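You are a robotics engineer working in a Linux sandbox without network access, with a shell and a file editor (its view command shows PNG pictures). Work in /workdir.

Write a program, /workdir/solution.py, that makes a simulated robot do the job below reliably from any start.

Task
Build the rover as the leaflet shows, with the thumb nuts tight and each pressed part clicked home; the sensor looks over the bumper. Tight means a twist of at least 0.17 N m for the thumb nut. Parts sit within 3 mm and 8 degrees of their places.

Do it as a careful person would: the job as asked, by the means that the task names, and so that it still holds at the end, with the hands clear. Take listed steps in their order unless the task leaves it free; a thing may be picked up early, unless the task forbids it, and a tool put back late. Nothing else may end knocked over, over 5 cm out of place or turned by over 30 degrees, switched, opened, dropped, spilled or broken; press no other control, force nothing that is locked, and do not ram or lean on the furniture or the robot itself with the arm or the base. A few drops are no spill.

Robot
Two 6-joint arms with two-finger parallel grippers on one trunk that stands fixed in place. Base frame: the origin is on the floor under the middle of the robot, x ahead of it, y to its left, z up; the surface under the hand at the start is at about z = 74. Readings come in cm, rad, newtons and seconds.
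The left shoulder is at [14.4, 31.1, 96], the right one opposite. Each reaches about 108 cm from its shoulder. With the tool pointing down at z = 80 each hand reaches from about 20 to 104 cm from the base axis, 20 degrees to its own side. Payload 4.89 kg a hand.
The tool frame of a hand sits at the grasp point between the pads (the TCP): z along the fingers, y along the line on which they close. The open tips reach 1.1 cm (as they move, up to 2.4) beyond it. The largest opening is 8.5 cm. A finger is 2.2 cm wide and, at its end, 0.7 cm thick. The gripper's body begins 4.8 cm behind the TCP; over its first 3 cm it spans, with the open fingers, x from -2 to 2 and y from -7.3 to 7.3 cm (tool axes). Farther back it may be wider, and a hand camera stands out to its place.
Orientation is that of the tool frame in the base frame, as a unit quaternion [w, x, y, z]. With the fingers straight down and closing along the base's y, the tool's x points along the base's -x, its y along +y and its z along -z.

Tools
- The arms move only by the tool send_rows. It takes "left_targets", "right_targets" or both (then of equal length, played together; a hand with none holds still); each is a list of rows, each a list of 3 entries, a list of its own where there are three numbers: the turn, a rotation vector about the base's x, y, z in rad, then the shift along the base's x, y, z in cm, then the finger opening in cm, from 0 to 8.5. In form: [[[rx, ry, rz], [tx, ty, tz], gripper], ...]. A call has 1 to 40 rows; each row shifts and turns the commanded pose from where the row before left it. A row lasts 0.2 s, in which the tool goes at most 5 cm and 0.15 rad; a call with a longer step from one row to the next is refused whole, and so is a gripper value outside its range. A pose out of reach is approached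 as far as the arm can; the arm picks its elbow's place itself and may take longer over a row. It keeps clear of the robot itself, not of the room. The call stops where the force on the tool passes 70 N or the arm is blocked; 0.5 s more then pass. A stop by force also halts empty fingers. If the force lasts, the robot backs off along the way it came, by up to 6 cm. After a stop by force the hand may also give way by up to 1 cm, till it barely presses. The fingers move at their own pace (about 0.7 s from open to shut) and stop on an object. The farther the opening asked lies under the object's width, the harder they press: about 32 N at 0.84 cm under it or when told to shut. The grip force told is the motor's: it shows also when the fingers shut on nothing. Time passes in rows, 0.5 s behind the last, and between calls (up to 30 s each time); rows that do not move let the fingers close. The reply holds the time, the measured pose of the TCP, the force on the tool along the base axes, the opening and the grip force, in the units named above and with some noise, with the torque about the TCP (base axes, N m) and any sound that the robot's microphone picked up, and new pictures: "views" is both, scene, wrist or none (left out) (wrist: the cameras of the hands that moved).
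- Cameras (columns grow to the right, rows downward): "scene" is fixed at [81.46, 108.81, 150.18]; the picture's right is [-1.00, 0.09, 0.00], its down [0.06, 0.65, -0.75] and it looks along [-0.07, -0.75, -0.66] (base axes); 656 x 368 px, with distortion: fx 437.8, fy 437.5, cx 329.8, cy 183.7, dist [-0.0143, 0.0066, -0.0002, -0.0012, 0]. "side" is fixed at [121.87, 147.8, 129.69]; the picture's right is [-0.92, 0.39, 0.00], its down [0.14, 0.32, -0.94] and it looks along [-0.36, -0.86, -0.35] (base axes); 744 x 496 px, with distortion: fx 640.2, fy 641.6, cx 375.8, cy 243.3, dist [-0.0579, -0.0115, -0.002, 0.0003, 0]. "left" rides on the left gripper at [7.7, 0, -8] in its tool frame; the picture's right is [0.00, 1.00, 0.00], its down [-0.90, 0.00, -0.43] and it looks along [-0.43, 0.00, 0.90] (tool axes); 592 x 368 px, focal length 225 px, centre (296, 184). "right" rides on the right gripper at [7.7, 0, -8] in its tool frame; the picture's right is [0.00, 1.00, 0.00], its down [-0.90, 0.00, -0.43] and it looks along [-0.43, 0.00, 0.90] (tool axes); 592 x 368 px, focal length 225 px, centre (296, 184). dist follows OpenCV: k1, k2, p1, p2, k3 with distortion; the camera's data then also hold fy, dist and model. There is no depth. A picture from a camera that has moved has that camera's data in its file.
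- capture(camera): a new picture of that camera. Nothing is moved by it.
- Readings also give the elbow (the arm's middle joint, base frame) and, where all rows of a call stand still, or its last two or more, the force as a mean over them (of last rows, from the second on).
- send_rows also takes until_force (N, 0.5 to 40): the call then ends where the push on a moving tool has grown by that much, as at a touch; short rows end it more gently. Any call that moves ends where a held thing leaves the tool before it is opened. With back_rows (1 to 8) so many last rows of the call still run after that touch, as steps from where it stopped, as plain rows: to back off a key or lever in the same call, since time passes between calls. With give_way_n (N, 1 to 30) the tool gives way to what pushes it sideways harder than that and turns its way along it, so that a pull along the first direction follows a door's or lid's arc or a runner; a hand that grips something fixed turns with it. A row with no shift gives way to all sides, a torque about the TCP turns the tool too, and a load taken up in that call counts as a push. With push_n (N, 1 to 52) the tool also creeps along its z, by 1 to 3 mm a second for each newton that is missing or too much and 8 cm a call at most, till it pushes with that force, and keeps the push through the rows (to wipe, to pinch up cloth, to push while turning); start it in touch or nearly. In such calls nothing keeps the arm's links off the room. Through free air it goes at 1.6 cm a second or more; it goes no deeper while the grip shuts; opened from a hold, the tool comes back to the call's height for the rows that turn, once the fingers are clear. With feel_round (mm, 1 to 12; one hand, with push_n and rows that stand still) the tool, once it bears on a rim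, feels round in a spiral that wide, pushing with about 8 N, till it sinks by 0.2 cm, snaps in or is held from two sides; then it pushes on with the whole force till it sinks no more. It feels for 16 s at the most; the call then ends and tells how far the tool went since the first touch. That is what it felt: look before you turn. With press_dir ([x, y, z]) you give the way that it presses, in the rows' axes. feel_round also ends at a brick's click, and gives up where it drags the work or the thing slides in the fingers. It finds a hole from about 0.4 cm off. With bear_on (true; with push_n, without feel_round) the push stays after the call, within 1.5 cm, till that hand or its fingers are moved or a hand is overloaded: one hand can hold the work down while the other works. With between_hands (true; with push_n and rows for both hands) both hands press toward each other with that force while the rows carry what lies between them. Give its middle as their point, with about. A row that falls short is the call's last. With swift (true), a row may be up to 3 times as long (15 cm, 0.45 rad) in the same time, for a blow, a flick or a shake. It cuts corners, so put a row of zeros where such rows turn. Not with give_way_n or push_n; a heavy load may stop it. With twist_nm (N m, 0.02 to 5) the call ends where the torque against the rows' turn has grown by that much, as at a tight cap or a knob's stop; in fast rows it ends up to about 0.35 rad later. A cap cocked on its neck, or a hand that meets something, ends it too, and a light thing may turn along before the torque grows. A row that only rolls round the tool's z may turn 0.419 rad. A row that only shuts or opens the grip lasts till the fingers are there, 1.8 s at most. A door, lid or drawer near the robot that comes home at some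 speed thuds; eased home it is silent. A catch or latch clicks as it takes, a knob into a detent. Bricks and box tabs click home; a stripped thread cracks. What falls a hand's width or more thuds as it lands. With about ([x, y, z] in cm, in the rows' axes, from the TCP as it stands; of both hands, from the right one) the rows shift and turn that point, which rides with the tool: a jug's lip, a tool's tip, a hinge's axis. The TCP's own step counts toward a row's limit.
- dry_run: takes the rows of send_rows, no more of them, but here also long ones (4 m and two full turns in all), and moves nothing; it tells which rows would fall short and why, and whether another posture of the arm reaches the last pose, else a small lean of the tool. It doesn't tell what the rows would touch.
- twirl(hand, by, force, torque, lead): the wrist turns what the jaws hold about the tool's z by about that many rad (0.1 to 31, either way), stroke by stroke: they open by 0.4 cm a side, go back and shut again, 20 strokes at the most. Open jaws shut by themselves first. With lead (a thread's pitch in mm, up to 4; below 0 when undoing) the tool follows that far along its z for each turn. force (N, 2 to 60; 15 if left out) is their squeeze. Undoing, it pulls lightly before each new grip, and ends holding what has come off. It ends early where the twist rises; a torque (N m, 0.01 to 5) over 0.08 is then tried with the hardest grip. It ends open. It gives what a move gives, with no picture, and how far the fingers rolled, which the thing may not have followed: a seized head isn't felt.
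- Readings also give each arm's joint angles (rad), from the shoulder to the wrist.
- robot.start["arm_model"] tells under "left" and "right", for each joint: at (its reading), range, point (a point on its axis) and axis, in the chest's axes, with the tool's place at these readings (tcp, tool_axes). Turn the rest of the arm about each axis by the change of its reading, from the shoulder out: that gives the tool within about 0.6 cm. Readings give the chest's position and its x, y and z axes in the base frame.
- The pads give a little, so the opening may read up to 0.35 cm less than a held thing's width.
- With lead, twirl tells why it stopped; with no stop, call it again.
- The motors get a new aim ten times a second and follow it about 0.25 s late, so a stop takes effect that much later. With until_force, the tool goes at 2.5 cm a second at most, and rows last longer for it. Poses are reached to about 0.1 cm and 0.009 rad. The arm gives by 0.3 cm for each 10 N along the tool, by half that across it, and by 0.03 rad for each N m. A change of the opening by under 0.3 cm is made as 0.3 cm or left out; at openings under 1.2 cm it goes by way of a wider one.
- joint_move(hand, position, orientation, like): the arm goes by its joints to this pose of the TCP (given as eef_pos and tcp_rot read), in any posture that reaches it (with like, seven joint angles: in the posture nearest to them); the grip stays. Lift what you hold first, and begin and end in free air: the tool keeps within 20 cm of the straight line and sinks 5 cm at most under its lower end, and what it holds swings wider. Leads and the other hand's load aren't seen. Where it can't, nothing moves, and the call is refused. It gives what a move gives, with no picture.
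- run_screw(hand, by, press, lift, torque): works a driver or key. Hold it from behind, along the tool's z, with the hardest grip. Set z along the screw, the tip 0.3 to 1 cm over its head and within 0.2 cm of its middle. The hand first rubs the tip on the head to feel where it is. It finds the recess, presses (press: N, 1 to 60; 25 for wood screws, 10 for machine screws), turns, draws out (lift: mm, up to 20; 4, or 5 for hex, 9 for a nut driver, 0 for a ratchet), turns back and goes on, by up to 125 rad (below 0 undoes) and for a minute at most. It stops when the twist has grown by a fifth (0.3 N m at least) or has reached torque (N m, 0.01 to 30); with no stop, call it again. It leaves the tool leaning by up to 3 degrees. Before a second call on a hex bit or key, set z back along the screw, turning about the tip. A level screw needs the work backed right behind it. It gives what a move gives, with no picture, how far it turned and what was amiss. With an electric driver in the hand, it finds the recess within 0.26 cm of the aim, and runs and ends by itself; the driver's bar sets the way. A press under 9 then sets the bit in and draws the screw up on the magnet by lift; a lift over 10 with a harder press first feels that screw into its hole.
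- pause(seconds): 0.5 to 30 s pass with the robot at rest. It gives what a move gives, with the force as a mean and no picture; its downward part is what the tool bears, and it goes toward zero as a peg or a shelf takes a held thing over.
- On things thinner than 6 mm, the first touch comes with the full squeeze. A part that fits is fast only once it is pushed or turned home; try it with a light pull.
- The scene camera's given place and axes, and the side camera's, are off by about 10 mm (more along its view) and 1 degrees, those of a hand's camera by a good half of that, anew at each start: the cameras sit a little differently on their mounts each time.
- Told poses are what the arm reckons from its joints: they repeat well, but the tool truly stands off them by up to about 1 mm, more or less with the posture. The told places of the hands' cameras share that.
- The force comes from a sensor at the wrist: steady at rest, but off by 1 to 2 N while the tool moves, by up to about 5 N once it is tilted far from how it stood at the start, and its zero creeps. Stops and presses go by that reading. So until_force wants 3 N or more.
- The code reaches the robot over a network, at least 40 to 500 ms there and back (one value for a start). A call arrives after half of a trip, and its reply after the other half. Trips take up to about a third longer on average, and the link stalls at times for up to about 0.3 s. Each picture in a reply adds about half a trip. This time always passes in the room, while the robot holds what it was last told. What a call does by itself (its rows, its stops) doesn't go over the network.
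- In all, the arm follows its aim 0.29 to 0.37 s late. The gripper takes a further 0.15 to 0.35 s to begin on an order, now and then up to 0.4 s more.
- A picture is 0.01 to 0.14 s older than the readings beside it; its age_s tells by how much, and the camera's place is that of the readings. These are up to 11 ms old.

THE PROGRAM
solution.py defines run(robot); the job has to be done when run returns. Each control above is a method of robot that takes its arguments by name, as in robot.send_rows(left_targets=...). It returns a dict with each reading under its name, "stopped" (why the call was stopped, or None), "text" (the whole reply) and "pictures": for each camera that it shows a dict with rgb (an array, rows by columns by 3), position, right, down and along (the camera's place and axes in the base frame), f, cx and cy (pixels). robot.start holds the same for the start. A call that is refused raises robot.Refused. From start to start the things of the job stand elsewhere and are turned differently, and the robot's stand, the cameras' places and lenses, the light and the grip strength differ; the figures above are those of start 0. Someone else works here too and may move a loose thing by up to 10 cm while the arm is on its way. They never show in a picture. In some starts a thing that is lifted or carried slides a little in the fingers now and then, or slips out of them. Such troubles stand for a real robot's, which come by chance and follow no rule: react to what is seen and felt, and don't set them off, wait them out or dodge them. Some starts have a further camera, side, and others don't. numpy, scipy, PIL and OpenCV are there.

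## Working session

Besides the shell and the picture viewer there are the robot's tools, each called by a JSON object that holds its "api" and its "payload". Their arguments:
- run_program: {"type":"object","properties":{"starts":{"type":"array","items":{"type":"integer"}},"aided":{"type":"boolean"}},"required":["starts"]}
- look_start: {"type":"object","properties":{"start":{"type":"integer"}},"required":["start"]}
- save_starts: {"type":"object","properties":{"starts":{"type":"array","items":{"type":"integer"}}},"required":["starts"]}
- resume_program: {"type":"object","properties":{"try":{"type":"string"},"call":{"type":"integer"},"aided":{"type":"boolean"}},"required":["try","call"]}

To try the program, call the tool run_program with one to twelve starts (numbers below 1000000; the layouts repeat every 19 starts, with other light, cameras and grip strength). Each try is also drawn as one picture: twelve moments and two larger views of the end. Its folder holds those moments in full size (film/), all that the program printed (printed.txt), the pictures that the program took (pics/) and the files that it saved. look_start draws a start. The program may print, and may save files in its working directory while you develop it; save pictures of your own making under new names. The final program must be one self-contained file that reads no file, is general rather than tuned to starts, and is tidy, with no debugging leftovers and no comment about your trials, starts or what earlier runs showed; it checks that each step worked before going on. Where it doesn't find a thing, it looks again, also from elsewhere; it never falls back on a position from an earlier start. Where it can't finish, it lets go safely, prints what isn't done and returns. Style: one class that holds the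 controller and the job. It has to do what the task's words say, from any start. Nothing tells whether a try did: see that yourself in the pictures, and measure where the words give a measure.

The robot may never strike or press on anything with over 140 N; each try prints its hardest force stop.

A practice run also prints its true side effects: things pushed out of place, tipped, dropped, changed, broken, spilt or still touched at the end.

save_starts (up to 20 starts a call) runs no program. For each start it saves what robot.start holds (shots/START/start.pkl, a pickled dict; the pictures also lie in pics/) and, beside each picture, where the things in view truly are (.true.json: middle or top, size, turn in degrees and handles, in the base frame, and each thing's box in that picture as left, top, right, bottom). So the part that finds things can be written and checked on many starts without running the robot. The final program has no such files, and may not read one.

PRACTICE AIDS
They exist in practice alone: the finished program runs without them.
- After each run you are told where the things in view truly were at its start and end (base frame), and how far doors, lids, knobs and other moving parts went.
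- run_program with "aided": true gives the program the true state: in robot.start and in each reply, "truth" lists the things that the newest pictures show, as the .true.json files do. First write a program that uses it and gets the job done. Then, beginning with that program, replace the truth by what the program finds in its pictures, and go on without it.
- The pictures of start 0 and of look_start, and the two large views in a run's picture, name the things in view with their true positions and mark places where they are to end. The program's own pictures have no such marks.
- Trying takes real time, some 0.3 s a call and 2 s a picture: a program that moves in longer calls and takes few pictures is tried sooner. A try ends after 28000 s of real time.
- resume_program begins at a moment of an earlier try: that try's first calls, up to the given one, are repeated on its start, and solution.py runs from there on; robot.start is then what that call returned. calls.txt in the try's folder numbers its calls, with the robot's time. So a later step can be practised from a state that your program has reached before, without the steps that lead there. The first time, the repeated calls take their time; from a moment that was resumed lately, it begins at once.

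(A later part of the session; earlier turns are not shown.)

```bash
cd /workdir && cat src/d_arm.py
```

```text
# ------------------------------------------------------------------------------------ the arms

SHOULDERS = {'left': np.array([6.0, 42.0, 96.0]), 'right': np.array([6.0, -42.0, 96.0])}
UPPER_ARM, FOREARM, WRIST_OFFSET, WRIST_LINK, TOOL_LENGTH = 42.5, 39.2, 13.4, 10.0, 24.2
ARM_RADIUS = 6.0


def posture(hand, tool):
    """The arm at this tool pose: reach to spare, roll and bend of the wrist, and points along it."""
    mirror = np.array([1, 1 if hand == 'left' else -1, 1])
    wrist = (apply(tool, -TOOL_LENGTH * Z) - SHOULDERS[hand]) * mirror
    plane = frame(turn=(heading(wrist) + np.arcsin(WRIST_OFFSET / max(np.hypot(*wrist[:2]), 20))) * Z)[:3, :3]
    wrist, axes = wrist @ plane, plane.T @ (tool[:3, :3] * np.outer(mirror, mirror))
    link = unit([-axes[2, 2], 0, axes[0, 2]])
    knee = (wrist - WRIST_LINK * link) * [1, 0, 1]
    stretch = np.linalg.norm(knee)
    bend = np.arccos(min(1, (stretch ** 2 + UPPER_ARM ** 2 - FOREARM ** 2) / (2 * stretch * UPPER_ARM)))
    elbow = UPPER_ARM * apply(frame(turn=-bend * Y), knee / stretch)
    chain = np.array([elbow, knee, wrist - WRIST_LINK * link, wrist, wrist + 9 * axes[:, 2]])
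    return Record(spare=UPPER_ARM + FOREARM - stretch, askew=abs(axes[1, 2]),
                  roll=np.arctan2(link @ axes[:, 1], -link @ axes[:, 0]) * mirror[1],
                  chain=chain @ plane.T * mirror + SHOULDERS[hand])


def reachable(hand, tool, spare=0.8):
    arm = posture(hand, tool)
    return spare < arm.spare < 60 and abs(arm.roll) < 2.9 and arm.askew < 0.9


@lru_cache(maxsize=None)
def gripper_shape(gap):
    """The fingers as they are, and the body and the camera with a margin."""
    return make_shape(*finger_solids(gap), block(BLACK, 2.1, 4.1, (-9.5, -4.8)),
                      turned(BLACK, [(-16, 4.4), (-8.5, 4.4)], sides=10),
                      block(BLACK, (-6.2, 10.8), 2.8, (-12.5, -7.2)))


@lru_cache(maxsize=None)
def surface(kind):
    """Points all over the surface of a kind of thing."""
    shape = SHAPES[kind]
    spacing = max(0.35, shape.radius / 22)
    points = []
    for rings in shape.rings:
        rings = np.array([rings[0] * 0 + rings[0].mean(0), *rings, rings[-1] * 0 + rings[-1].mean(0)])
        for a, b, c, d in zip(*[r.reshape(-1, 3) for side in (rings[:-1], rings[1:])
                                for r in (side, np.roll(side, 1, axis=1))]):
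            u, v = (np.linspace(0, 1, 2 + int(np.linalg.norm(sides, axis=1).max() / spacing))
                    for sides in ([a - b, c - d], [a - c, b - d]))
            near, far = a + np.outer(u, b - a), c + np.outer(u, d - c)
            points.append((near + v[:, None, None] * (far - near)).reshape(-1, 3))
    points = np.vstack(points)
    return points[np.unique(np.rint(points / (0.6 * spacing)), axis=0, return_index=True)[1]]


def cloud_of(things):
    return np.vstack([np.zeros((0, 3))] + [apply(thing.pose, surface(thing.kind)) for thing in things])


def clearance(hand, tool, gap, cloud, enough=1.0):
    """The room that gripper and arm keep from the table and the points, up to what is enough."""
    gripper = Record(shape=gripper_shape(round(gap, 1)), pose=tool)
    chain = posture(hand, tool).chain
    room = min(room_around(gripper, cloud, enough), chain[:, 2].min() - ARM_RADIUS - TABLE_HEIGHT,
               above_table(gripper) + 0.75 * (above_table(gripper) > 0.2))
    high = cloud[cloud[:, 2] > chain[:, 2].min() - ARM_RADIUS - enough]
    for a, b in zip(chain, chain[1:]) if len(high) else ():
        share = np.clip((high - a) @ (b - a) / ((b - a) @ (b - a)), 0, 1)
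        room = min(room, np.linalg.norm(high - a - np.outer(share, b - a), axis=1).min() - ARM_RADIUS)
    return room


def route(hand, start, goal, stride):
    """Poses from start to goal, a row apart; the tool rolls the way that the wrist allows."""
    swing = turn_between(start[:3, 2], goal[:3, 2])
    roll = turn_of(inverse(frame(turn=swing) @ start) @ goal)[2]
    allowed = posture(hand, goal).roll - posture(hand, start).roll
    roll = allowed + wrap(roll - allowed)
    count = int(np.ceil(max(distance(start, goal) / stride, np.hypot(np.linalg.norm(swing), roll) / 0.145, 1)))
    poses = []
    for share in np.arange(1, count + 1) / count:
        poses.append(frame(turn=share * swing) @ start @ frame(turn=share * roll * Z))
        poses[-1][:3, 3] = (1 - share) * start[:3, 3] + share * goal[:3, 3]
    return poses


def drawn_in(hand, tool, spare):
    """The tool moved toward the shoulder till the arm has this much reach to spare."""
    return shifted(tool, min(posture(hand, tool).spare - spare, 0) * along(outward(hand, tool[:3, 3])))


def pointing(yaw, lean=0.0):
    """The tool pointing down, but leaning toward yaw, with the camera on the far side from that."""
    return frame(turn=yaw * Z) @ frame(turn=(np.pi - lean) * Y)


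def backed(tool, way):
    """The tool drawn back along its fingers."""
    return tool @ frame(-way * Z)


def vantage(point, away, yaw, lean):
    """The tool pose from which the camera sees the point, clear of the fingers, from so far away."""
    tool = pointing(yaw, lean)
    return shifted(tool, point - apply(tool @ LENS, away * unit([0, -0.15, 1])))


def outward(hand, point):
    return heading(point - SHOULDERS[hand])


# ------------------------------------------------------------------------------------ grips

def pinch(width, middle, turns, seating=None, bites=(1.2, 0.9, 0.6, 0.3)):
    """Two faces to hold a part by: across its y axis, turned by any one of the turns.

    A bite is how far the finger tips go past the middle. The seating one is for putting the
    part in its place; a pinch without it only serves to carry the part.
    """
    return Record(width=width, frames=[frame(middle, turn) for turn in turns], seating=seating, bites=bites)


# How far the tool can tilt near the table: at all, and with the camera underneath.
MOST_TILT, MOST_TILT_ON_CAMERA = 1.05, 0.7
ACROSS, ENDWISE = [0 * Z], [TURN / 4 * Z]
ALL_ROUND = np.outer(np.radians(range(0, 180, 15)), Z)
PINCHES = {
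    'motor': [pinch(2.4, (0.45, 0, 1.5), ACROSS, 0.3), pinch(2.4, (-1.7, 0, 1.0), ACROSS),
              pinch(6.75, (0, 0, 1.2), ENDWISE, bites=(0.7, 0.4))],
    'clip': [pinch(4.2, (0, 0, 2.3), ACROSS, 0.4), *[pinch(1.8, (0, 1.3 * s, 2.4), ENDWISE) for s in SIDES]],
    'wheel': [pinch(5.6, (0, 0, 0), ACROSS, 0.9),
              *[pinch(5.6, (0.4 * s, 0, 0), np.outer(np.radians(range(-90, 90, 5)), X), bites=(0.8, 0.4, 0.2))
                for s in SIDES],
              pinch(1.8, (0, 0, 0), ENDWISE, bites=(0.3, -0.4, -1.0, -1.5, -2.0))],
    'bumper': [pinch(2.2, (0, 0, 1.2), ACROSS, 0.7),
               *[pinch(2.2, (x, 0, 1.1), [0 * X, TURN / 4 * X], bites=(0.7, 0.3, -0.1)) for x in (0, -2.5, 2.5)]],
    'battery': [pinch(7.0, (0, 0, 1.4), ENDWISE, 0.35), *[pinch(3.4, (x, 0, 1.3), ACROSS) for x in (0, -1.3, 1.3)]],
    'spacer': [pinch(1.6, (0, 0, 2.4), ALL_ROUND, 0.4)],
    'deck': [pinch(1.2, (0, 0.3, 0.95), ACROSS, 0.4)],
    'nut': [pinch(2.5, (0, 0, 0.75), ALL_ROUND, 0.5, bites=(0.9, 0.6, 0.3, 0.1))],
    'sensor': [pinch(4.2, (0, 0, 1.9), ENDWISE, 0.4), pinch(2.1, (0, -0.25, 1.8), ACROSS)],
    'controller': [pinch(4.8, (0, 0, 1.1), ACROSS, 0.6), pinch(5.6, (0, 0, 1.1), ENDWISE, 0.6)],
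    'antenna': [pinch(1.45, (0, 0, 2.0), ALL_ROUND, 0.8)],
    'beacon': [pinch(2.2, (0, 0, 1.2), ALL_ROUND, 0.8), pinch(2.2, (0, 0, 1.8), ALL_ROUND)],
}


def grips_of(faces, base, bite, pitch=0.0, aside=0.0):
    """Tool poses, in the part's frame, that take a pinch at a pitch about its axis, either way round."""
    pose = base @ frame(turn=(np.pi + pitch) * Y) @ frame((aside, 0, bite - finger_tip(faces.width)))
    return [Record(pose=pose @ frame(turn=side * Z), width=faces.width,
                   opening=min(faces.width + 1.3, 8.5), release=min(faces.width + 0.7, 8.5)) for side in (0, np.pi)]


def lean_of(tool):
    return float(np.arccos(np.clip(-tool[2, 2], -1, 1)))


def grip_cost(tool, gap, cloud, least):
    """How awkward it is to come down into this pose; inf where it can't be done."""
    if not all(reachable('left', backed(tool, way), 0.2) for way in (0, 4)):
        return np.inf
    arm = posture('left', tool)
    room = min(clearance('left', backed(tool, way), gap, cloud) for way in (0, 1.5, 3.5))
    return 2 * (1 - room) + 0.1 * arm.roll ** 2 + 0.6 * max(1.5 - arm.spare, 0) if room > least else np.inf


def seating_grips(part, target, cloud):
    """The best grip to pick the part up by, and the same as it is to be at the target; or None."""
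    options = []
    alike = YAW_PERIODS[part.kind] < TURN
    for faces in PINCHES[part.kind]:
        if faces.seating and part.pose[2, 2] > 0.98:
            grips = [grip for base in faces.frames for grip in grips_of(faces, base, faces.seating)]
            picks = [grip_cost(part.pose @ grip.pose, grip.opening, cloud, 0.3) for grip in grips]
            places = [grip_cost(target @ grip.pose, grip.release, cloud, 0.05) for grip in grips]
            options += [(picks[i] + places[k], grips[i], grips[k])
                        for i, k in product(range(len(grips)), repeat=2) if alike or i == k]
    cost, pick, place = min(options, key=lambda option: option[0], default=(np.inf, None, None))
    return (pick, place) if cost < np.inf else None


def landing(kind, in_hand, gap):
    """How a held part can be set down on its foot, or else on a side: the cost, and the tool's tilt."""
    axes, size = righted(kind, in_hand, -Z)[:3, :3], np.ptp(SHAPES[kind].corners, axis=0)
    options = []
    for top in np.vstack([np.eye(3), -np.eye(3)]):
        wanted = turn_between(axes @ top, -Z)
        tilt = wanted / max(1, np.linalg.norm(wanted) / MOST_TILT, -wanted[1] / MOST_TILT_ON_CAMERA)
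        tool = pointing(0.0) @ frame(turn=tilt)
        up = tool[2, :3] @ axes / size
        if up @ top > 1.2 * np.abs(up - top * (up @ top)).max():
            fall = (above_table(Record(shape=SHAPES[kind], pose=tool @ in_hand))
                    - above_table(Record(shape=gripper_shape(gap), pose=tool)))
            options.append((np.arccos(top[2]) + 2 * np.linalg.norm(wanted - tilt) + max(fall, 0), tilt))
    return min(options, key=lambda option: option[0], default=(TURN, np.zeros(3)))


def carrying_grip(part, cloud):
    """A grip, leaning as little as may be, to pick the part up by and set it down upright; or None."""
    options = []
    for rank, faces in enumerate(PINCHES[part.kind]):
        for base, pitch in product(faces.frames, np.radians(range(-180, 180, 5))):
            tool = part.pose @ base @ frame(turn=(np.pi + pitch) * Y)
            lean = lean_of(tool)
            if lean < MOST_TILT + 0.05 and posture('left', backed(tool, finger_tip(faces.width) - min(faces.bites))).spare > -0.3:
                options += [(2 * lean + 0.8 * (1.2 - bite) + 0.6 * abs(aside) + 0.3 * min(rank, 1),
                             (faces, base, bite, pitch, aside))
                            for bite, aside in product(faces.bites, (0, -0.6, 0.6) if lean > 0.4 else (0,))]
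    best = (np.inf, None)
    for cost, choice in sorted(options, key=lambda option: option[0]):
        if cost >= best[0]:
            break
        for grip in grips_of(*choice):
            tool = part.pose @ grip.pose
            if reachable('left', tool, 0.2) and above_table(Record(shape=gripper_shape(grip.width), pose=tool)) > 0.2:
                total = cost + 4 * landing(part.kind, inverse(grip.pose), grip.width)[0]
                total += grip_cost(tool, grip.opening, cloud, 0.2) if total < best[0] else 0
                best = min(best, (total, grip), key=lambda option: option[0])
    return best[1]


def touching(point, cloud):
    """The handiest tool pose in which the shut finger tips rest on the point; or None."""
    best = (np.inf, None)
    for lean, yaw in product((0, 0.35, -0.35, 0.7, -0.7, -MOST_TILT), np.arange(24) * TURN / 24):
        tool = pointing(yaw, lean)
        tool = shifted(tool, point - apply(tool, [1.1 * np.sign(lean), 0, finger_tip(0)]))
        if 4 * abs(lean) < best[0]:
            best = min(best, (4 * abs(lean) + grip_cost(tool, 0, cloud, 0.1), tool), key=lambda option: option[0])
    return best[1]


def summit(part):
    """Of the highest points of a part, the one most nearly over its centre."""
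    points = cloud_of([part])
    points = points[points[:, 2] > points[:, 2].max() - 0.1]
    return points[np.linalg.norm((points - centre_of(part))[:, :2], axis=1).argmin()]


def drag_for(part, tool, cloud, on_top):
    """The level shift that drags the part, with the tool on it, into the open and within reach; or None."""
    def merit(shift):
        reach = np.linalg.norm((centre_of(part) + shift - SHOULDERS['left'])[:2])
        return room(shift) - 0.4 * max(reach - 90, 0) - 0.05 * np.linalg.norm(shift)

    def room(shift):
        return room_around(placed(part, shifted(part.pose, shift)), cloud, 5)

    best, least = (merit(0 * Z) + 0.3, None), min(room(0 * Z) - 0.15, 0.4)
    for angle in np.arange(24) * TURN / 24:
        for shift in np.outer(np.arange(1, 13), along(angle)):
            hand = shifted(tool, shift)
            if (room(shift) < least or not on_top(centre_of(part) + shift)
                    or not reachable('left', hand, 0.2) or clearance('left', hand, 0, cloud) < 0.1):
                break
            best = max(best, (merit(shift), shift), key=lambda option: option[0])
    return best[1]
```

```bash
cd /workdir && sed -n 1,340p src/f_job.py
```

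```text
# ------------------------------------------------------------------------------------ the job

def make_step(kind, base, place, entry, pressed=False):
    """A part's place on its base, and how far from there it is still free."""
    return Record(kind=kind, base=base, place=place, entry=entry, pressed=pressed, part=None, fast=False)


def leaflet_steps():
    return [
        *[make_step('motor', 'chassis', upright(3.975 * s, 0, 1.65, np.pi * (s < 0)), 1.3) for s in SIDES],
        *[make_step('clip', 'chassis', upright(4.5 * s, 0, 1.5), 1.3, True) for s in SIDES],
        *[make_step('wheel', 'chassis', upright(7.1 * s, 0, 2.85, np.pi * (s < 0)), 1.2, True) for s in SIDES[::-1]],
        make_step('bumper', 'chassis', upright(0, -7.5, 1.5), 1.2, True),
        make_step('battery', 'chassis', upright(0, 4.71, 1.5), 0.8),
        *[make_step('spacer', 'chassis', upright(x, y, 1.5), 5.45) for x, y in STUDS],
        make_step('deck', 'chassis', upright(0, DECK_Y, 5.1), 1.85),
        *[make_step('nut', 'chassis', upright(x, y, 5.5), 1.45) for x, y in STUDS],
        make_step('sensor', 'deck', upright(0, -6.5, 0.4), 0.85, True),
        make_step('controller', 'deck', upright(0, 0.3, 0.4), 1.1, True),
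        make_step('beacon', 'deck', upright(-4.2, 5.7, 0.4), 0.95, True),
        make_step('antenna', 'deck', upright(4.2, 5.7, 0.4), 0.95, True)]


KIT = {'deck': 1, 'full rack': 1, 'bumper': 1, 'battery': 1, 'controller': 1, 'sensor': 1, 'motor': 2,
       'beacon': 1, 'clip': 2, 'antenna': 1, 'nut': 3, 'spacer': 3}
# Reach and bearing of the left hand for views of the whole table, as seen from its shoulder.
OVERVIEWS = ((74, 0.0), (57, -0.5), (78, -0.3), (62, 0.25), (52, -0.85), (42, -0.3))
# Heights at which the hand may travel (0 for straight on), and the reach that it then keeps to spare.
DETOURS = ((0, 0), (85, 2), (89, 3), (95, 5), (95, 15), (105, 12), (108, 25))
THREAD_PITCH_MM, THREAD_LENGTH, TIGHT_NM, FIRST_ROLL = 0.8, 0.48, 0.23, -1.3
# How far a pose may be off, along and about the axes.
STEADY = np.array([0.03, 0.03, 0, 0, 0, 0.003])
IN_PLACE = np.array([0.2, 0.2, 0.2, 0.03, 0.03, 0.03])
HELD_FIRMLY = np.array([0.1, 0.05, 0.02, 0.003, 0.003, 0.01])
HELD_LOOSELY = np.array([0.04, 0.05, 0.5, 0.01, 0.04, 0.01])
ATTEMPTS = 5


class RoverBuilder:
    """Moves the arms, keeps track of the things on the table, and works through the leaflet.

    Whatever goes wrong raises a RuntimeError, upon which the step in hand is tried again.
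    """

    def __init__(self, robot):
        self.robot = robot
        self.readings = dict(robot.start)
        self.aim = {hand: self.tool(hand) for hand in SHOULDERS}
        self.opening = {hand: min(self.gap(hand), 8.5) for hand in SHOULDERS}
        self.mount = np.eye(4)
        self.things = []
        self.rover = []
        self.overviews = []
        self.held = None
        self.steps = leaflet_steps()
        self.step = self.steps[0]

    # -------------------------------------------------------------------------------- moving

    def call(self, control, **arguments):
        try:
            reply = getattr(self.robot, control)(**arguments)
        except self.robot.Refused as refusal:
            raise RuntimeError(f'the robot refused a call: {refusal}') from refusal
        self.readings.update(reply)
        if 'snap' in str(reply.get('heard')) and self.step.pressed:
            self.step.fast = True
        return reply

    def tool(self, hand='left'):
        w, x, y, z = self.readings[f'{hand}_tcp_rot']
        return frame(self.readings[f'{hand}_eef_pos'], Rotation.from_quat([x, y, z, w]).as_rotvec())

    def gap(self, hand='left'):
        return self.readings[f'{hand}_finger_gap']

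    def move(self, goal, hand='left', stride=4.5, **options):
        """Go straight to the goal; gives the reason if the arm stopped on the way."""
        poses = [self.aim[hand]] + route(hand, self.aim[hand], goal, stride)
        rows = [[turn_of(b @ inverse(a)).tolist(), (b - a)[:3, 3].tolist(), float(self.opening[hand])]
                for a, b in zip(poses, poses[1:])]
        for first in range(0, len(rows), 40):
            stopped = self.call('send_rows', **{f'{hand}_targets': rows[first:first + 40]}, **options)['stopped']
            if stopped:
                break
        self.aim[hand] = self.tool(hand) if stopped else goal
        self.check_load()
        return stopped

    def go(self, goal, hand='left', stride=4.5, **options):
        """A move that has to get through."""
        stopped = self.move(goal, hand, stride, **options)
        if stopped:
            raise RuntimeError(f'the {hand} hand was stopped: {stopped}')
        if distance(self.tool(hand), goal) > 0.15:
            self.aim[hand] = self.tool(hand)

    def check_load(self):
        if self.held and self.gap() < self.held.width - 0.6:
            part, self.held = self.held, None
            part.pose, part.lost = self.tool() @ part.in_hand, True
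            raise RuntimeError(f'the {part.kind} slipped out of the fingers')

    def push(self, force, rows=5, **options):
        """Press along the fingers for a moment; a push of 1 N takes the load off again."""
        still = [[[0, 0, 0], [0, 0, 0], float(self.opening['left'])]] * rows
        self.call('send_rows', left_targets=still, push_n=force, **options)
        self.aim['left'] = self.tool()
        self.check_load()

    def set_fingers(self, opening):
        self.opening['left'] = opening
        self.move(self.aim['left'])

    def obstacles(self, *but):
        return cloud_of([thing for thing in self.things if not thing.lost and not among(thing, (self.held, *but))])

    def room(self, tool, cloud, enough=1.2):
        """The room that the left hand and its load would have at this pose."""
        room = clearance('left', tool, max(self.gap(), self.opening['left']), cloud, enough)
        if self.held:
            load = placed(self.held, tool @ self.held.in_hand)
            room = min(room, room_around(load, cloud, enough), above_table(load))
        return room

    def way_to(self, goal):
        """Corners of a free way to the goal, or None; only near its ends may it be as narrow as they are."""
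        start, cloud = self.aim['left'], self.obstacles()
        ends = [(end, self.room(end, cloud)) for end in (start, goal)]

        def free(pose):
            least = min(1.2, *(room + 0.2 * max(distance(pose, end) - 4, 0) for end, room in ends)) - 0.1
            return reachable('left', pose, 0.1) and self.room(pose, cloud) > least

        for height, spare in DETOURS[2:] if any(thing.lost for thing in self.things) else DETOURS:
            corners = [drawn_in('left', shifted(end, max(height - end[2, 3], 0) * Z), spare)
                       for end in (start, goal) if height] + [goal]
            if all(free(pose) for a, b in zip([start] + corners, corners) for pose in route('left', a, b, 1.5)):
                return corners
        return None

    def travel(self, goal):
        """Go to the goal by a free way, more gently with a part in hand."""
        corners = self.way_to(goal)
        if corners is None:
            raise RuntimeError('the hand has no free way')
        for corner in corners:
            if not np.allclose(corner, self.aim['left'], atol=0.01):
                self.go(corner, stride=2.5 if self.held else 4.5)

    # -------------------------------------------------------------------------------- looking

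    def look(self):
        """A view from where the hand is; loose things that are gone from it are noted as lost."""
        picture = self.call('capture', camera='left')['pictures']['left']
        view = make_view(picture, self.mount, self.gap())
        if self.held:
            self.held.pose = view.tool @ self.held.in_hand
        for thing in vanished(view, self.things):
            thing.lost |= not (thing.trusted or among(thing, self.rover + [self.step.part]))
        return view

    def look_at(self, point, away, turn=0.0, lean=0.0):
        """A view of the point from the first free place near the wanted one, or None."""
        cloud = self.obstacles()
        changes = product((0, 4, 10, 16), (0, 0.3, 0.6, 0.8), (0, -0.4, 0.4, -turn / 2, -turn))
        for farther, more, aside in sorted(changes, key=lambda change: np.abs(change) @ [0.3, 2, 1.5]):
            tool = vantage(point, away + farther, outward('left', point) + turn + aside, lean + more)
            if reachable('left', tool) and self.room(tool, cloud, enough=2.5) > 2 and self.way_to(tool):
                self.travel(tool)
                return self.look()
        return None

    def look_around(self, point, away, sides):
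        """Views of the point from as many as possible of the sides, each a turn and a lean."""
        return list(filter(None, [self.look_at(point, away, *side) for side in sides]))

    def overview(self, reach, bearing):
        self.travel(shifted(pointing(bearing - 0.4), SHOULDERS['left'] + reach * along(bearing) + 11 * Z))
        return self.look()

    def all_of(self, kind):
        return [thing for thing in self.things if thing.kind == kind]

    def others(self, thing):
        return [other for other in self.things if other is not thing and not other.lost]

    def calibrate(self, views, blurs):
        """Fit the place of the camera on the hand together with all things known."""
        fit(self.things, views, self.things, ON_TABLE, blurs, calibrate=True)
        self.mount = inverse(views[0].told) @ views[0].pose

    def take_stock(self, kind, count, views):
        """Find so many things of a kind; while in doubt, look closer at the candidates, and then farther afield."""
        inspected = []
        while True:
            found = [thing for thing in find(kind, views, self.things) if thing.likeness > 0.2][:count + 1]
            weakest, rival = ([thing.likeness for thing in found] + [0] * (count + 1))[count - 1:count + 1]
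            doubtful = [centre_of(thing) for thing in found if thing.likeness < max(LIKELY, rival + 0.15) and self.rover
                        and all(np.linalg.norm(centre_of(thing) - place) > 4 for place in inspected)]
            if weakest > max(LIKELY, rival + 0.15):
                break
            if doubtful:
                inspected.append(doubtful[0])
                views += self.look_around(doubtful[0], 23, [(0, 0)])
            elif len(self.overviews) < len(OVERVIEWS) and weakest < rival + 0.3:
                self.overviews.append(self.overview(*OVERVIEWS[len(self.overviews)]))
                views.append(self.overviews[-1])
            elif weakest > POSSIBLE:
                break
            else:
                raise RuntimeError(f'no {kind} was found')
        self.things += found[:count]

    def survey(self):
        """Park the right hand, and find everything on the table."""
        self.go(shifted(pointing(0.0), SHOULDERS['right'] + [36, 2, 12]), 'right')
        self.set_fingers(8.5)
        self.overviews = [self.overview(*place) for place in OVERVIEWS[:2]]
        views = list(self.overviews)
        self.take_stock('chassis', 1, views)
        self.rover = self.things[:1]
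        centre = apply(self.rover[0].pose, 1.5 * Z)
        self.things.append(find_leaflet(views, self.things, centre))
        views += self.look_around(centre, 21, ((-1.6, 0.2), (-0.2, -0.15), (0.3, 0.5), (1.8, 0.2)))
        self.calibrate(views, (10, 6, 3, 2))
        for kind, count in KIT.items():
            self.take_stock(kind, count, views)
            if kind == 'bumper':
                self.calibrate(views, (4, 2, 1))
        rack = self.all_of('full rack')[0]
        rack.kind, rack.shape = 'rack', SHAPES['rack']
        self.things += [make_thing('wheel', rack.pose @ frame(slot)) for slot in RACK_SLOTS]
        views += self.look_around(centre_of(rack), 22, ((-0.7, 0.3), (0.5, 0.3)))
        for wheel in self.all_of('wheel'):
            self.face_cap(wheel, views[-2:])
        self.calibrate(views, (3, 2, 1, 0.8))
        self.things.append(make_thing('riser', shifted(self.all_of('deck')[0].pose, -DECK_RISER * Z)))
        self.overviews = [against(view, self.things) for view in self.overviews]

    def face_cap(self, wheel, views):
        """Settle which way round a wheel stands."""
        ways = spun(wheel, (0, np.pi))
        fit(ways, views, self.others(wheel), ON_TABLE)
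        masks = [covered(view, [view.fingers]) for view in views]
        wheel.pose = max(ways, key=lambda way: rate(way, views, masks)).pose

    def shows(self, part, view):
        """Whether the view shows the part about where it should be; if so, its pose is refined."""
        trial = placed(part, part.pose)
        turns = YAW_PERIODS[part.kind] > 0 or part.pose[2, 2] < 0.99
        fit([trial], [view], self.others(part), ON_TABLE * [1, 1, 1, 1, 1, turns], (5, 2.5, 1.2, 0.8))
        if trial.support > SEEN:
            part.pose = trial.pose
        return trial.support > SEEN

    def places_to_search(self, part):
        """Where a lost part was last, and then wherever a view of the table shows a stray patch of its colour."""
        searched = [centre_of(part) * [1, 1, 0] + (TABLE_HEIGHT + 1) * Z]
        yield searched[0]
        for where in OVERVIEWS:
            view = against(self.overview(*where), self.others(part))
            hidden = view.tints[BLUE] > 128
            for place in colour_patches(view, hidden, *SIGNS[part.kind]):
                if (all(np.linalg.norm(place - other) > 12 for other in searched)
                        and on_table(view, view.depth == 0, place, part.shape.radius + 1)):
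                    searched.append(place)
                    yield place

    def search(self, part):
        """The best find of a lost part: seen from above at the likely places, and then closely from all round."""
        best = None
        for place in self.places_to_search(part):
            found = None
            for away, sides in ((25, ((-1.3, 0), (0, 0), (1.3, 0))), (18, ((2, 0.35), (0, 0.35), (-2, 0.35)))):
                views = self.look_around(place, away, sides)
                found = find_stray(part.kind, views, self.others(part), place) if len(views) > 1 else found
                if not found:
                    break
                place = centre_of(found)
            if found and (best is None or found.likeness > best.likeness):
                best = found
                if best.likeness > LIKELY:
                    break
        return best

    def find_lost(self):
        """Search for each part that isn't where it was."""
        for part in [thing for thing in self.things if thing.lost]:
            found = self.search(part)
            if found is None:
                raise RuntimeError(f'the {part.kind} was not found again')
            part.pose, part.lost, part.trusted = found.pose, False, distance(found.pose, part.pose) < 0.3

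    def track_rover(self, view, freedom=STEADY, search=False):
        """Refit the rover, as far as it is built, as one body; False if the view doesn't show it."""
        body = joined(self.rover)
        others = [thing for thing in self.things if not among(thing, self.rover) and not thing.lost]
        if search:
            hidden = covered(view, others + [view.fingers])
            body = best_match(view, hidden, spun(body, np.arange(36) * TURN / 36), 12, 25)
        fit([body], [view], others, freedom, (3, 1.5, 0.8) if freedom is STEADY else (8, 4, 2, 1, 0.8))
        if body.support < SEEN:
            return False
        change = body.pose @ inverse(self.rover[0].pose)
        for part in self.rover:
            part.pose = change @ part.pose
        return True

    def locate_rover(self):
        """Take a good look at the rover, which may have shifted."""
        for turn in (0, 1.2, -1.2):
            view = self.look_at(apply(self.rover[0].pose, 3 * Z), 25, turn)
            if view and (self.track_rover(view, ON_TABLE) or self.track_rover(view, ON_TABLE, search=True)):
                return
        raise RuntimeError('the rover was not found again')

    def measure_load(self, view):
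        """Refit the held part in the fingers; it counts as having slid only if that fits clearly better."""
        part = self.held
        firm, *slid = (placed(part, shifted(part.pose, -way * Z)) for way in (0, 0, 0.4, 0.8))
        fit([firm], [view], self.others(part), HELD_FIRMLY, (1.5, 0.8), axes=view.tool)
        fit(slid, [view], self.others(part), HELD_LOOSELY, (3, 1.5, 0.8), axes=view.tool)
        firm.support += 0.1 * (distance(firm.pose, part.pose) < 0.15)
        part.pose = max([firm] + slid, key=lambda trial: trial.support).pose
        part.in_hand = inverse(view.tool) @ part.pose

    def sits(self, step, allowed=0.3):
        """Whether the part is seen in its place, give or take so much."""
        for turn in (None, 0.8, -0.8):
            view = self.look() if turn is None else self.look_at(self.target(step)[:3, 3], 20, turn)
            if view and self.track_rover(view, ON_TABLE):
                trial = placed(step.part, self.target(step))
                freedom = IN_PLACE * [1, 1, 1, 1, 1, YAW_PERIODS[step.kind] > 0]
                fit([trial], [view], self.others(step.part), freedom)
                off = inverse(self.target(step)) @ trial.pose
                if trial.support > SEEN and distance(off, np.eye(4)) < allowed and np.linalg.norm(turn_of(off)) < 0.1:
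                    step.part.pose, step.part.lost = trial.pose if step.kind == 'deck' else self.target(step), False
                    return True
        return False
```

```bash
cd /workdir && sed -n 340,700p src/f_job.py
```

```text
        return False

    # -------------------------------------------------------------------------------- handling

    def pick(self, part, grip):
        """Take the part up by this grip; False if it or another thing has turned out to be elsewhere."""
        planned = part.pose
        self.opening['left'] = grip.opening
        self.travel(backed(planned @ grip.pose, 4.5))
        part.lost = not self.shows(part, self.look())
        off = inverse(planned) @ part.pose
        if (any(thing.lost for thing in self.things) or distance(off, np.eye(4)) > 0.6
                or np.linalg.norm(turn_of(off)) > 0.15):
            return False
        tool = part.pose @ grip.pose
        self.go(backed(tool, 3.5))
        part.lost = True
        self.go(tool, stride=0.5, until_force=8)
        self.set_fingers(max(grip.width - 1.2, 0))
        if abs(self.gap() - grip.width + 0.1) > 0.4:
            raise RuntimeError(f'the fingers missed the {part.kind}')
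        self.held, part.grip, part.width, part.lost = part, grip, self.gap(), False
        part.in_hand = inverse(self.tool()) @ part.pose
        part.in_hand[1, 3] = inverse(grip.pose)[1, 3]
        lift = 6 if part.kind != 'deck' and above_table(part) > 1.2 else 3
        self.go(shifted(tool, lift * Z), stride=1.0)
        return True

    def let_go(self):
        """Open the fingers a little and draw back."""
        part, self.held = self.held, None
        part.pose = self.tool() @ part.in_hand
        self.set_fingers(part.grip.release)
        self.go(backed(self.tool(), 4.5), stride=1.5)

    def over_table(self, points, margin):
        """Whether the first views showed table top under the points and this far around them."""
        around = (points * [1, 1, 0] + TABLE_HEIGHT * Z)[..., None, :] + square(margin, 4)
        table = np.zeros(around.shape[:-1], bool)
        for view in self.overviews:
            pixels = project(view, around)
            table |= within(view, pixels, 0) & (tint(view, BLUE, pixels) > 0.5)
        return table.mean(-1) > 0.9

    def free_places(self, part):
        """Spots of bare table for the part that the upright hand reaches, the handiest first."""
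        spots = SHOULDERS['left'] * [1, 1, 0] + TABLE_HEIGHT * Z + square(86, 58)
        reach = np.linalg.norm(spots[:, :2] - SHOULDERS['left'][:2], axis=1)
        cloud = self.obstacles()
        spots = [spot for spot in spots[(reach > 45) & (reach < 86) & self.over_table(spots, 6)]
                 if np.linalg.norm((cloud - spot)[:, :2], axis=1).min() > 5]
        ends = np.array([centre_of(part), centre_of(self.rover[0])])
        return sorted(spots, key=lambda spot: np.linalg.norm(ends - spot, axis=1).sum())

    def landing_pose(self, spot, yaw):
        """The tool pose at which the held part, as upright as may be, or a finger meets the table."""
        part = self.held
        tool = pointing(yaw) @ frame(turn=landing(part.kind, part.in_hand, part.grip.width)[1])
        tool = shifted(tool, spot - centre_of(placed(part, tool @ part.in_hand)))
        gripper = Record(shape=gripper_shape(part.grip.width), pose=tool)
        return shifted(tool, -min(above_table(placed(part, tool @ part.in_hand)), above_table(gripper)) * Z)

    def set_down(self, target=None):
        """Put the held part on the table, where a grip from straight above can take it to the target."""
        part, cloud = self.held, self.obstacles()
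        part.in_hand = righted(part.kind, part.in_hand, -Z) if part.kind == 'wheel' else part.in_hand
        self.measure_load(self.look())
        for spot in self.free_places(part)[:40]:
            costs = {yaw: grip_cost(shifted(self.landing_pose(spot, yaw), 0.6 * Z), part.grip.release, cloud, 0.5)
                     for yaw in np.arange(12) * TURN / 12}
            for yaw in sorted((yaw for yaw in costs if costs[yaw] < np.inf), key=costs.get):
                tool = self.landing_pose(spot, yaw)
                rest = placed(part, righted(part.kind, tool @ part.in_hand, Z))
                handy = target is None or rest.pose[2, 2] < 0.98 or seating_grips(rest, target, cloud)
                if handy and room_around(rest, cloud, 2) > 1.5 and self.way_to(shifted(tool, 2 * Z)):
                    self.travel(shifted(tool, 2 * Z))
                    self.measure_load(self.look())
                    tool = self.landing_pose(spot, yaw)
                    self.go(shifted(tool, 0.8 * Z))
                    self.move(shifted(tool, -0.2 * Z), stride=0.1, until_force=3.5)
                    self.let_go()
                    part.pose = righted(part.kind, part.pose, Z)
                    part.lost = part.pose[2, 2] < 0.9
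                    part.pose = grounded(placed(part, levelled(part)))
                    return
        raise RuntimeError(f'there is no room to set the {part.kind} down')

    def drag(self, part):
        """Slide a part that can't be gripped where it lies into the open, with the finger tips on its top."""
        cloud = self.obstacles(part)
        tool = touching(summit(part), cloud)
        shift = None if tool is None else drag_for(part, tool, cloud, lambda point: self.over_table(point, 3))
        if shift is None:
            part.lost = True
            raise RuntimeError(f'the {part.kind} is out of reach')
        self.opening['left'] = 0
        self.travel(backed(tool, 3))
        part.lost = True
        self.go(shifted(tool, 0.7 * Z), stride=1.0, until_force=5)
        self.move(shifted(tool, -0.6 * Z), stride=0.25, until_force=4)
        self.move(shifted(self.aim['left'], shift), stride=0.3, push_n=5, press_dir=[0, 0, -1])
        self.aim['left'] = self.tool()
        self.go(shifted(self.tool(), 4 * Z), stride=1.5)
        part.pose = shifted(part.pose, shift)

    def fetch(self, step):
        """Get the part into the hand, gripped so that it can go to its place."""
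        part, target = step.part, self.target(step)
        for _ in range(10):
            self.find_lost()
            cloud = self.obstacles(part)
            grips = seating_grips(part, target, cloud)
            grip = grips[0] if grips else carrying_grip(part, cloud)
            if grip is None:
                self.drag(part)
            elif self.pick(part, grip):
                if grips:
                    part.in_hand = part.in_hand @ grip.pose @ inverse(grips[1].pose)
                    return
                self.set_down(target)
        raise RuntimeError(f'the {part.kind} could not be taken up')

    # -------------------------------------------------------------------------------- assembling

    def target(self, step):
        return self.all_of(step.base)[0].pose @ step.place

    def line_up(self, step, offset, hover=0.0):
        """Hold the part exactly at this offset from its place; gives the tool pose for the place."""
        part, located = self.held, False
        for _ in range(4):
            above = shifted(self.target(step) @ inverse(part.in_hand), offset + hover * Z)
            if distance(above, self.aim['left']) > 1:
                self.travel(shifted(above, 1.5 * Z))
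            self.go(above, stride=0.5)
            view = self.look()
            self.measure_load(view)
            if not self.track_rover(view) and not located:
                self.locate_rover()
                located = True
                continue
            tool = self.target(step) @ inverse(part.in_hand)
            if distance(shifted(tool, offset + hover * Z), above) < 0.3:
                self.go(shifted(tool, offset), stride=0.5)
                return tool
        raise RuntimeError(f'the {part.kind} could not be lined up')

    def sink_to(self, height):
        """Lower the hand till it bears; tells whether it got down to this height."""
        self.move(shifted(self.aim['left'], (height - 0.4 - self.tool()[2, 3]) * Z), stride=0.2, until_force=5)
        return self.tool()[2, 3] < height + 0.35

    def lower_into_place(self, step):
        """Lower the held part into its place, feeling for the way if it catches."""
        for _ in range(3):
            seat = self.line_up(step, (step.entry + 0.5) * Z)[2, 3]
            height = seat + THREAD_LENGTH * (step.kind == 'nut')
            if self.sink_to(height):
                return
            for force, options in ((7, {}), (10, {'feel_round': 4})):
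                self.push(force, **options)
                self.push(1, rows=2)
                if self.sink_to(height):
                    return
            self.go(shifted(self.aim['left'], (seat + step.entry + 0.5 - self.tool()[2, 3]) * Z), stride=0.5)
        raise RuntimeError(f'the {step.kind} would not go into its place')

    def slide_onto_shaft(self, step):
        """Slide the held wheel along its motor's shaft till it bears."""
        for _ in range(3):
            out = self.target(step)[:3, 0]
            tool = self.line_up(step, (step.entry + 0.5) * out, hover=4.0)
            self.move(shifted(tool, -0.15 * out), stride=0.1, until_force=8)
            if (self.tool() - tool)[:3, 3] @ out < 0.4:
                return
            self.go(shifted(tool, (step.entry + 0.5) * out), stride=0.3)
            self.go(shifted(self.aim['left'], 4 * Z), stride=1.0)
        raise RuntimeError('the wheel would not go onto its shaft')

    def press(self, step, forces):
        """Press harder and harder till the part clicks or the fingers slide."""
        height = self.tool()[2, 3]
        for force in forces:
            if not step.fast and height - self.tool()[2, 3] < 0.25:
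                self.push(force)
        self.push(1)

    def press_home(self, step):
        """Press on the part with shut fingers; on the controller, behind its buttons."""
        top = apply(self.target(step), [0, 0.4 * (step.kind == 'controller'), step.part.shape.corners[-1, 2]])
        cloud = self.obstacles(step.part)
        tool = min((shifted(pointing(yaw), top + finger_tip(0) * Z) for yaw in np.arange(12) * TURN / 12),
                   key=lambda tool: grip_cost(tool, 0, cloud, 0.1))
        self.travel(shifted(tool, 3 * Z))
        self.set_fingers(0)
        self.move(shifted(tool, -0.5 * Z), stride=0.25, until_force=5)
        self.press(step, (30, 45))
        self.go(shifted(tool, 3 * Z), stride=1.5)

    def squeeze_home(self, step):
        """Squeeze the wheel against the back of its motor: one finger on its cap, the other between the motors."""
        back = self.target(step) @ frame((0.35 - abs(step.place[0, 3]), 0, 0.6))
        cloud = self.obstacles(step.part, *self.rover)
        tool = min((back @ frame((8.1 / 2, 0, finger_tip(7.4))) @ pointing(s * TURN / 4) for s in SIDES),
                   key=lambda tool: grip_cost(tool, 8.1, cloud, 0.1))
        self.opening['left'] = 8.1
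        self.travel(shifted(tool, 2 * Z))
        if not self.move(tool, stride=0.2, until_force=5):
            self.set_fingers(5.5)
            self.set_fingers(8.1)
        self.go(shifted(tool, 4 * Z), stride=1.5)

    def screw_down(self, step):
        """Run the nut down its thread and tighten it."""
        faces, nut = PINCHES['nut'][0], shifted(self.target(step), THREAD_LENGTH * Z)
        grip = min((grip for base in faces.frames for grip in grips_of(faces, base, faces.seating)),
                   key=lambda grip: abs(posture('left', nut @ grip.pose).roll - FIRST_ROLL))
        tool = nut @ grip.pose
        self.opening['left'] = grip.opening
        self.travel(shifted(tool, 2 * Z))
        for _ in range(6):
            self.go(tool, stride=0.4)
            stopped = self.call('twirl', hand='left', by=31, lead=THREAD_PITCH_MM, torque=0.07)['stopped']
            self.aim['left'] = self.tool()
            if self.gap() < grip.width - 0.6:
                raise RuntimeError('the nut came off its stud')
            if stopped and self.tighten(grip):
                step.fast = True
                break
            tool = shifted(tool, self.tool()[:3, 3] - tool[:3, 3])
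        self.go(backed(self.tool(), 4.5), stride=1.5)

    def twist(self):
        return -float(np.dot(self.readings['left_wrist_torque'], self.tool()[:3, 2]))

    def tighten(self, grip):
        """Turn the nut on in small steps, bearing down on it a little; tells whether it came tight."""
        twists = [self.twist()]
        self.set_fingers(0)
        self.push(5, rows=3)
        while twists[-1] - twists[0] < TIGHT_NM and (len(twists) < 5 or twists[-1] > twists[-5] + 0.03):
            self.move(self.aim['left'] @ frame(turn=0.08 * Z))
            twists.append(self.twist())
        self.push(1, rows=2)
        self.set_fingers(grip.opening)
        return max(twists) - twists[0] > TIGHT_NM - 0.03

    def put_in(self, step):
        """Bring the part to its place and let go of it there."""
        self.fetch(step)
        if step.kind == 'wheel':
            self.slide_onto_shaft(step)
        else:
            self.lower_into_place(step)
            if step.pressed:
                self.press(step, (20, 30, 38))
        self.let_go()

    def install(self, step, again):
        """Take one step of the leaflet, or what is left of it, and check the result."""
        slack = {'nut': THREAD_LENGTH + 0.3, 'wheel': 0.45}.get(step.kind, 0.3)
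        nearby = again and distance(step.part.pose, self.target(step)) < 12
        if not step.fast and not (nearby and self.sits(step, slack)):
            step.part.lost |= again
            self.put_in(step)
            if not step.fast and not self.sits(step, slack):
                raise RuntimeError(f'the {step.kind} does not sit in its place')
        if step.pressed or step.kind == 'nut':
            if not step.fast:
                {'wheel': self.squeeze_home, 'nut': self.screw_down}.get(step.kind, self.press_home)(step)
            if not step.fast:
                raise RuntimeError(f'the {step.kind} did not come fast')
            if not self.sits(step):
                raise RuntimeError(f'the {step.kind} is fast, but not seen in its place')

    def get_clear(self):
        """Draw the hand back, and put down whatever it holds."""
        self.aim['left'] = self.tool()
        if not self.held:
            self.set_fingers(min(self.gap() + 0.6, 8.5))
        self.move(backed(self.tool(), 5), stride=1.0, until_force=15)
        if self.held:
            self.set_down()
        self.set_fingers(8.5)

    def carry_out(self, step):
        """Do a step, recovering from setbacks."""
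        self.step = step
        loose = [part for part in self.all_of(step.kind) if not among(part, self.rover)]
        step.part = min(loose, key=lambda part: np.linalg.norm(part.pose[:3, 3] - SHOULDERS['left']))
        for attempt in range(ATTEMPTS):
            try:
                if attempt:
                    self.get_clear()
                    self.locate_rover()
                self.install(step, again=attempt > 0)
                self.rover.append(step.part)
                return
            except RuntimeError as setback:
                print(f'Setback: {setback}.')
        raise RuntimeError(f'the {step.kind} could not be fitted')

    def withdraw(self):
        """Leave the hand empty, open and well away from the table."""
        try:
            self.get_clear()
        except RuntimeError:
            if self.held:
                self.move(shifted(self.aim['left'], -20 * Z), stride=0.5, until_force=5)
                self.let_go()
        self.go(drawn_in('left', shifted(self.aim['left'], (105 - self.aim['left'][2, 3]) * Z), 25))

    def build(self):
        try:
            self.survey()
            while self.steps:
                self.carry_out(self.steps[0])
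                self.steps.pop(0)
            print('The rover is built.')
        except RuntimeError as trouble:
            print(f'Stopped, as {trouble}. Not done: {", ".join(step.kind for step in self.steps)}.')
        try:
            self.withdraw()
        except RuntimeError as trouble:
            print(f'The hand could not be withdrawn: {trouble}.')


def run(robot):
    RoverBuilder(robot).build()
```

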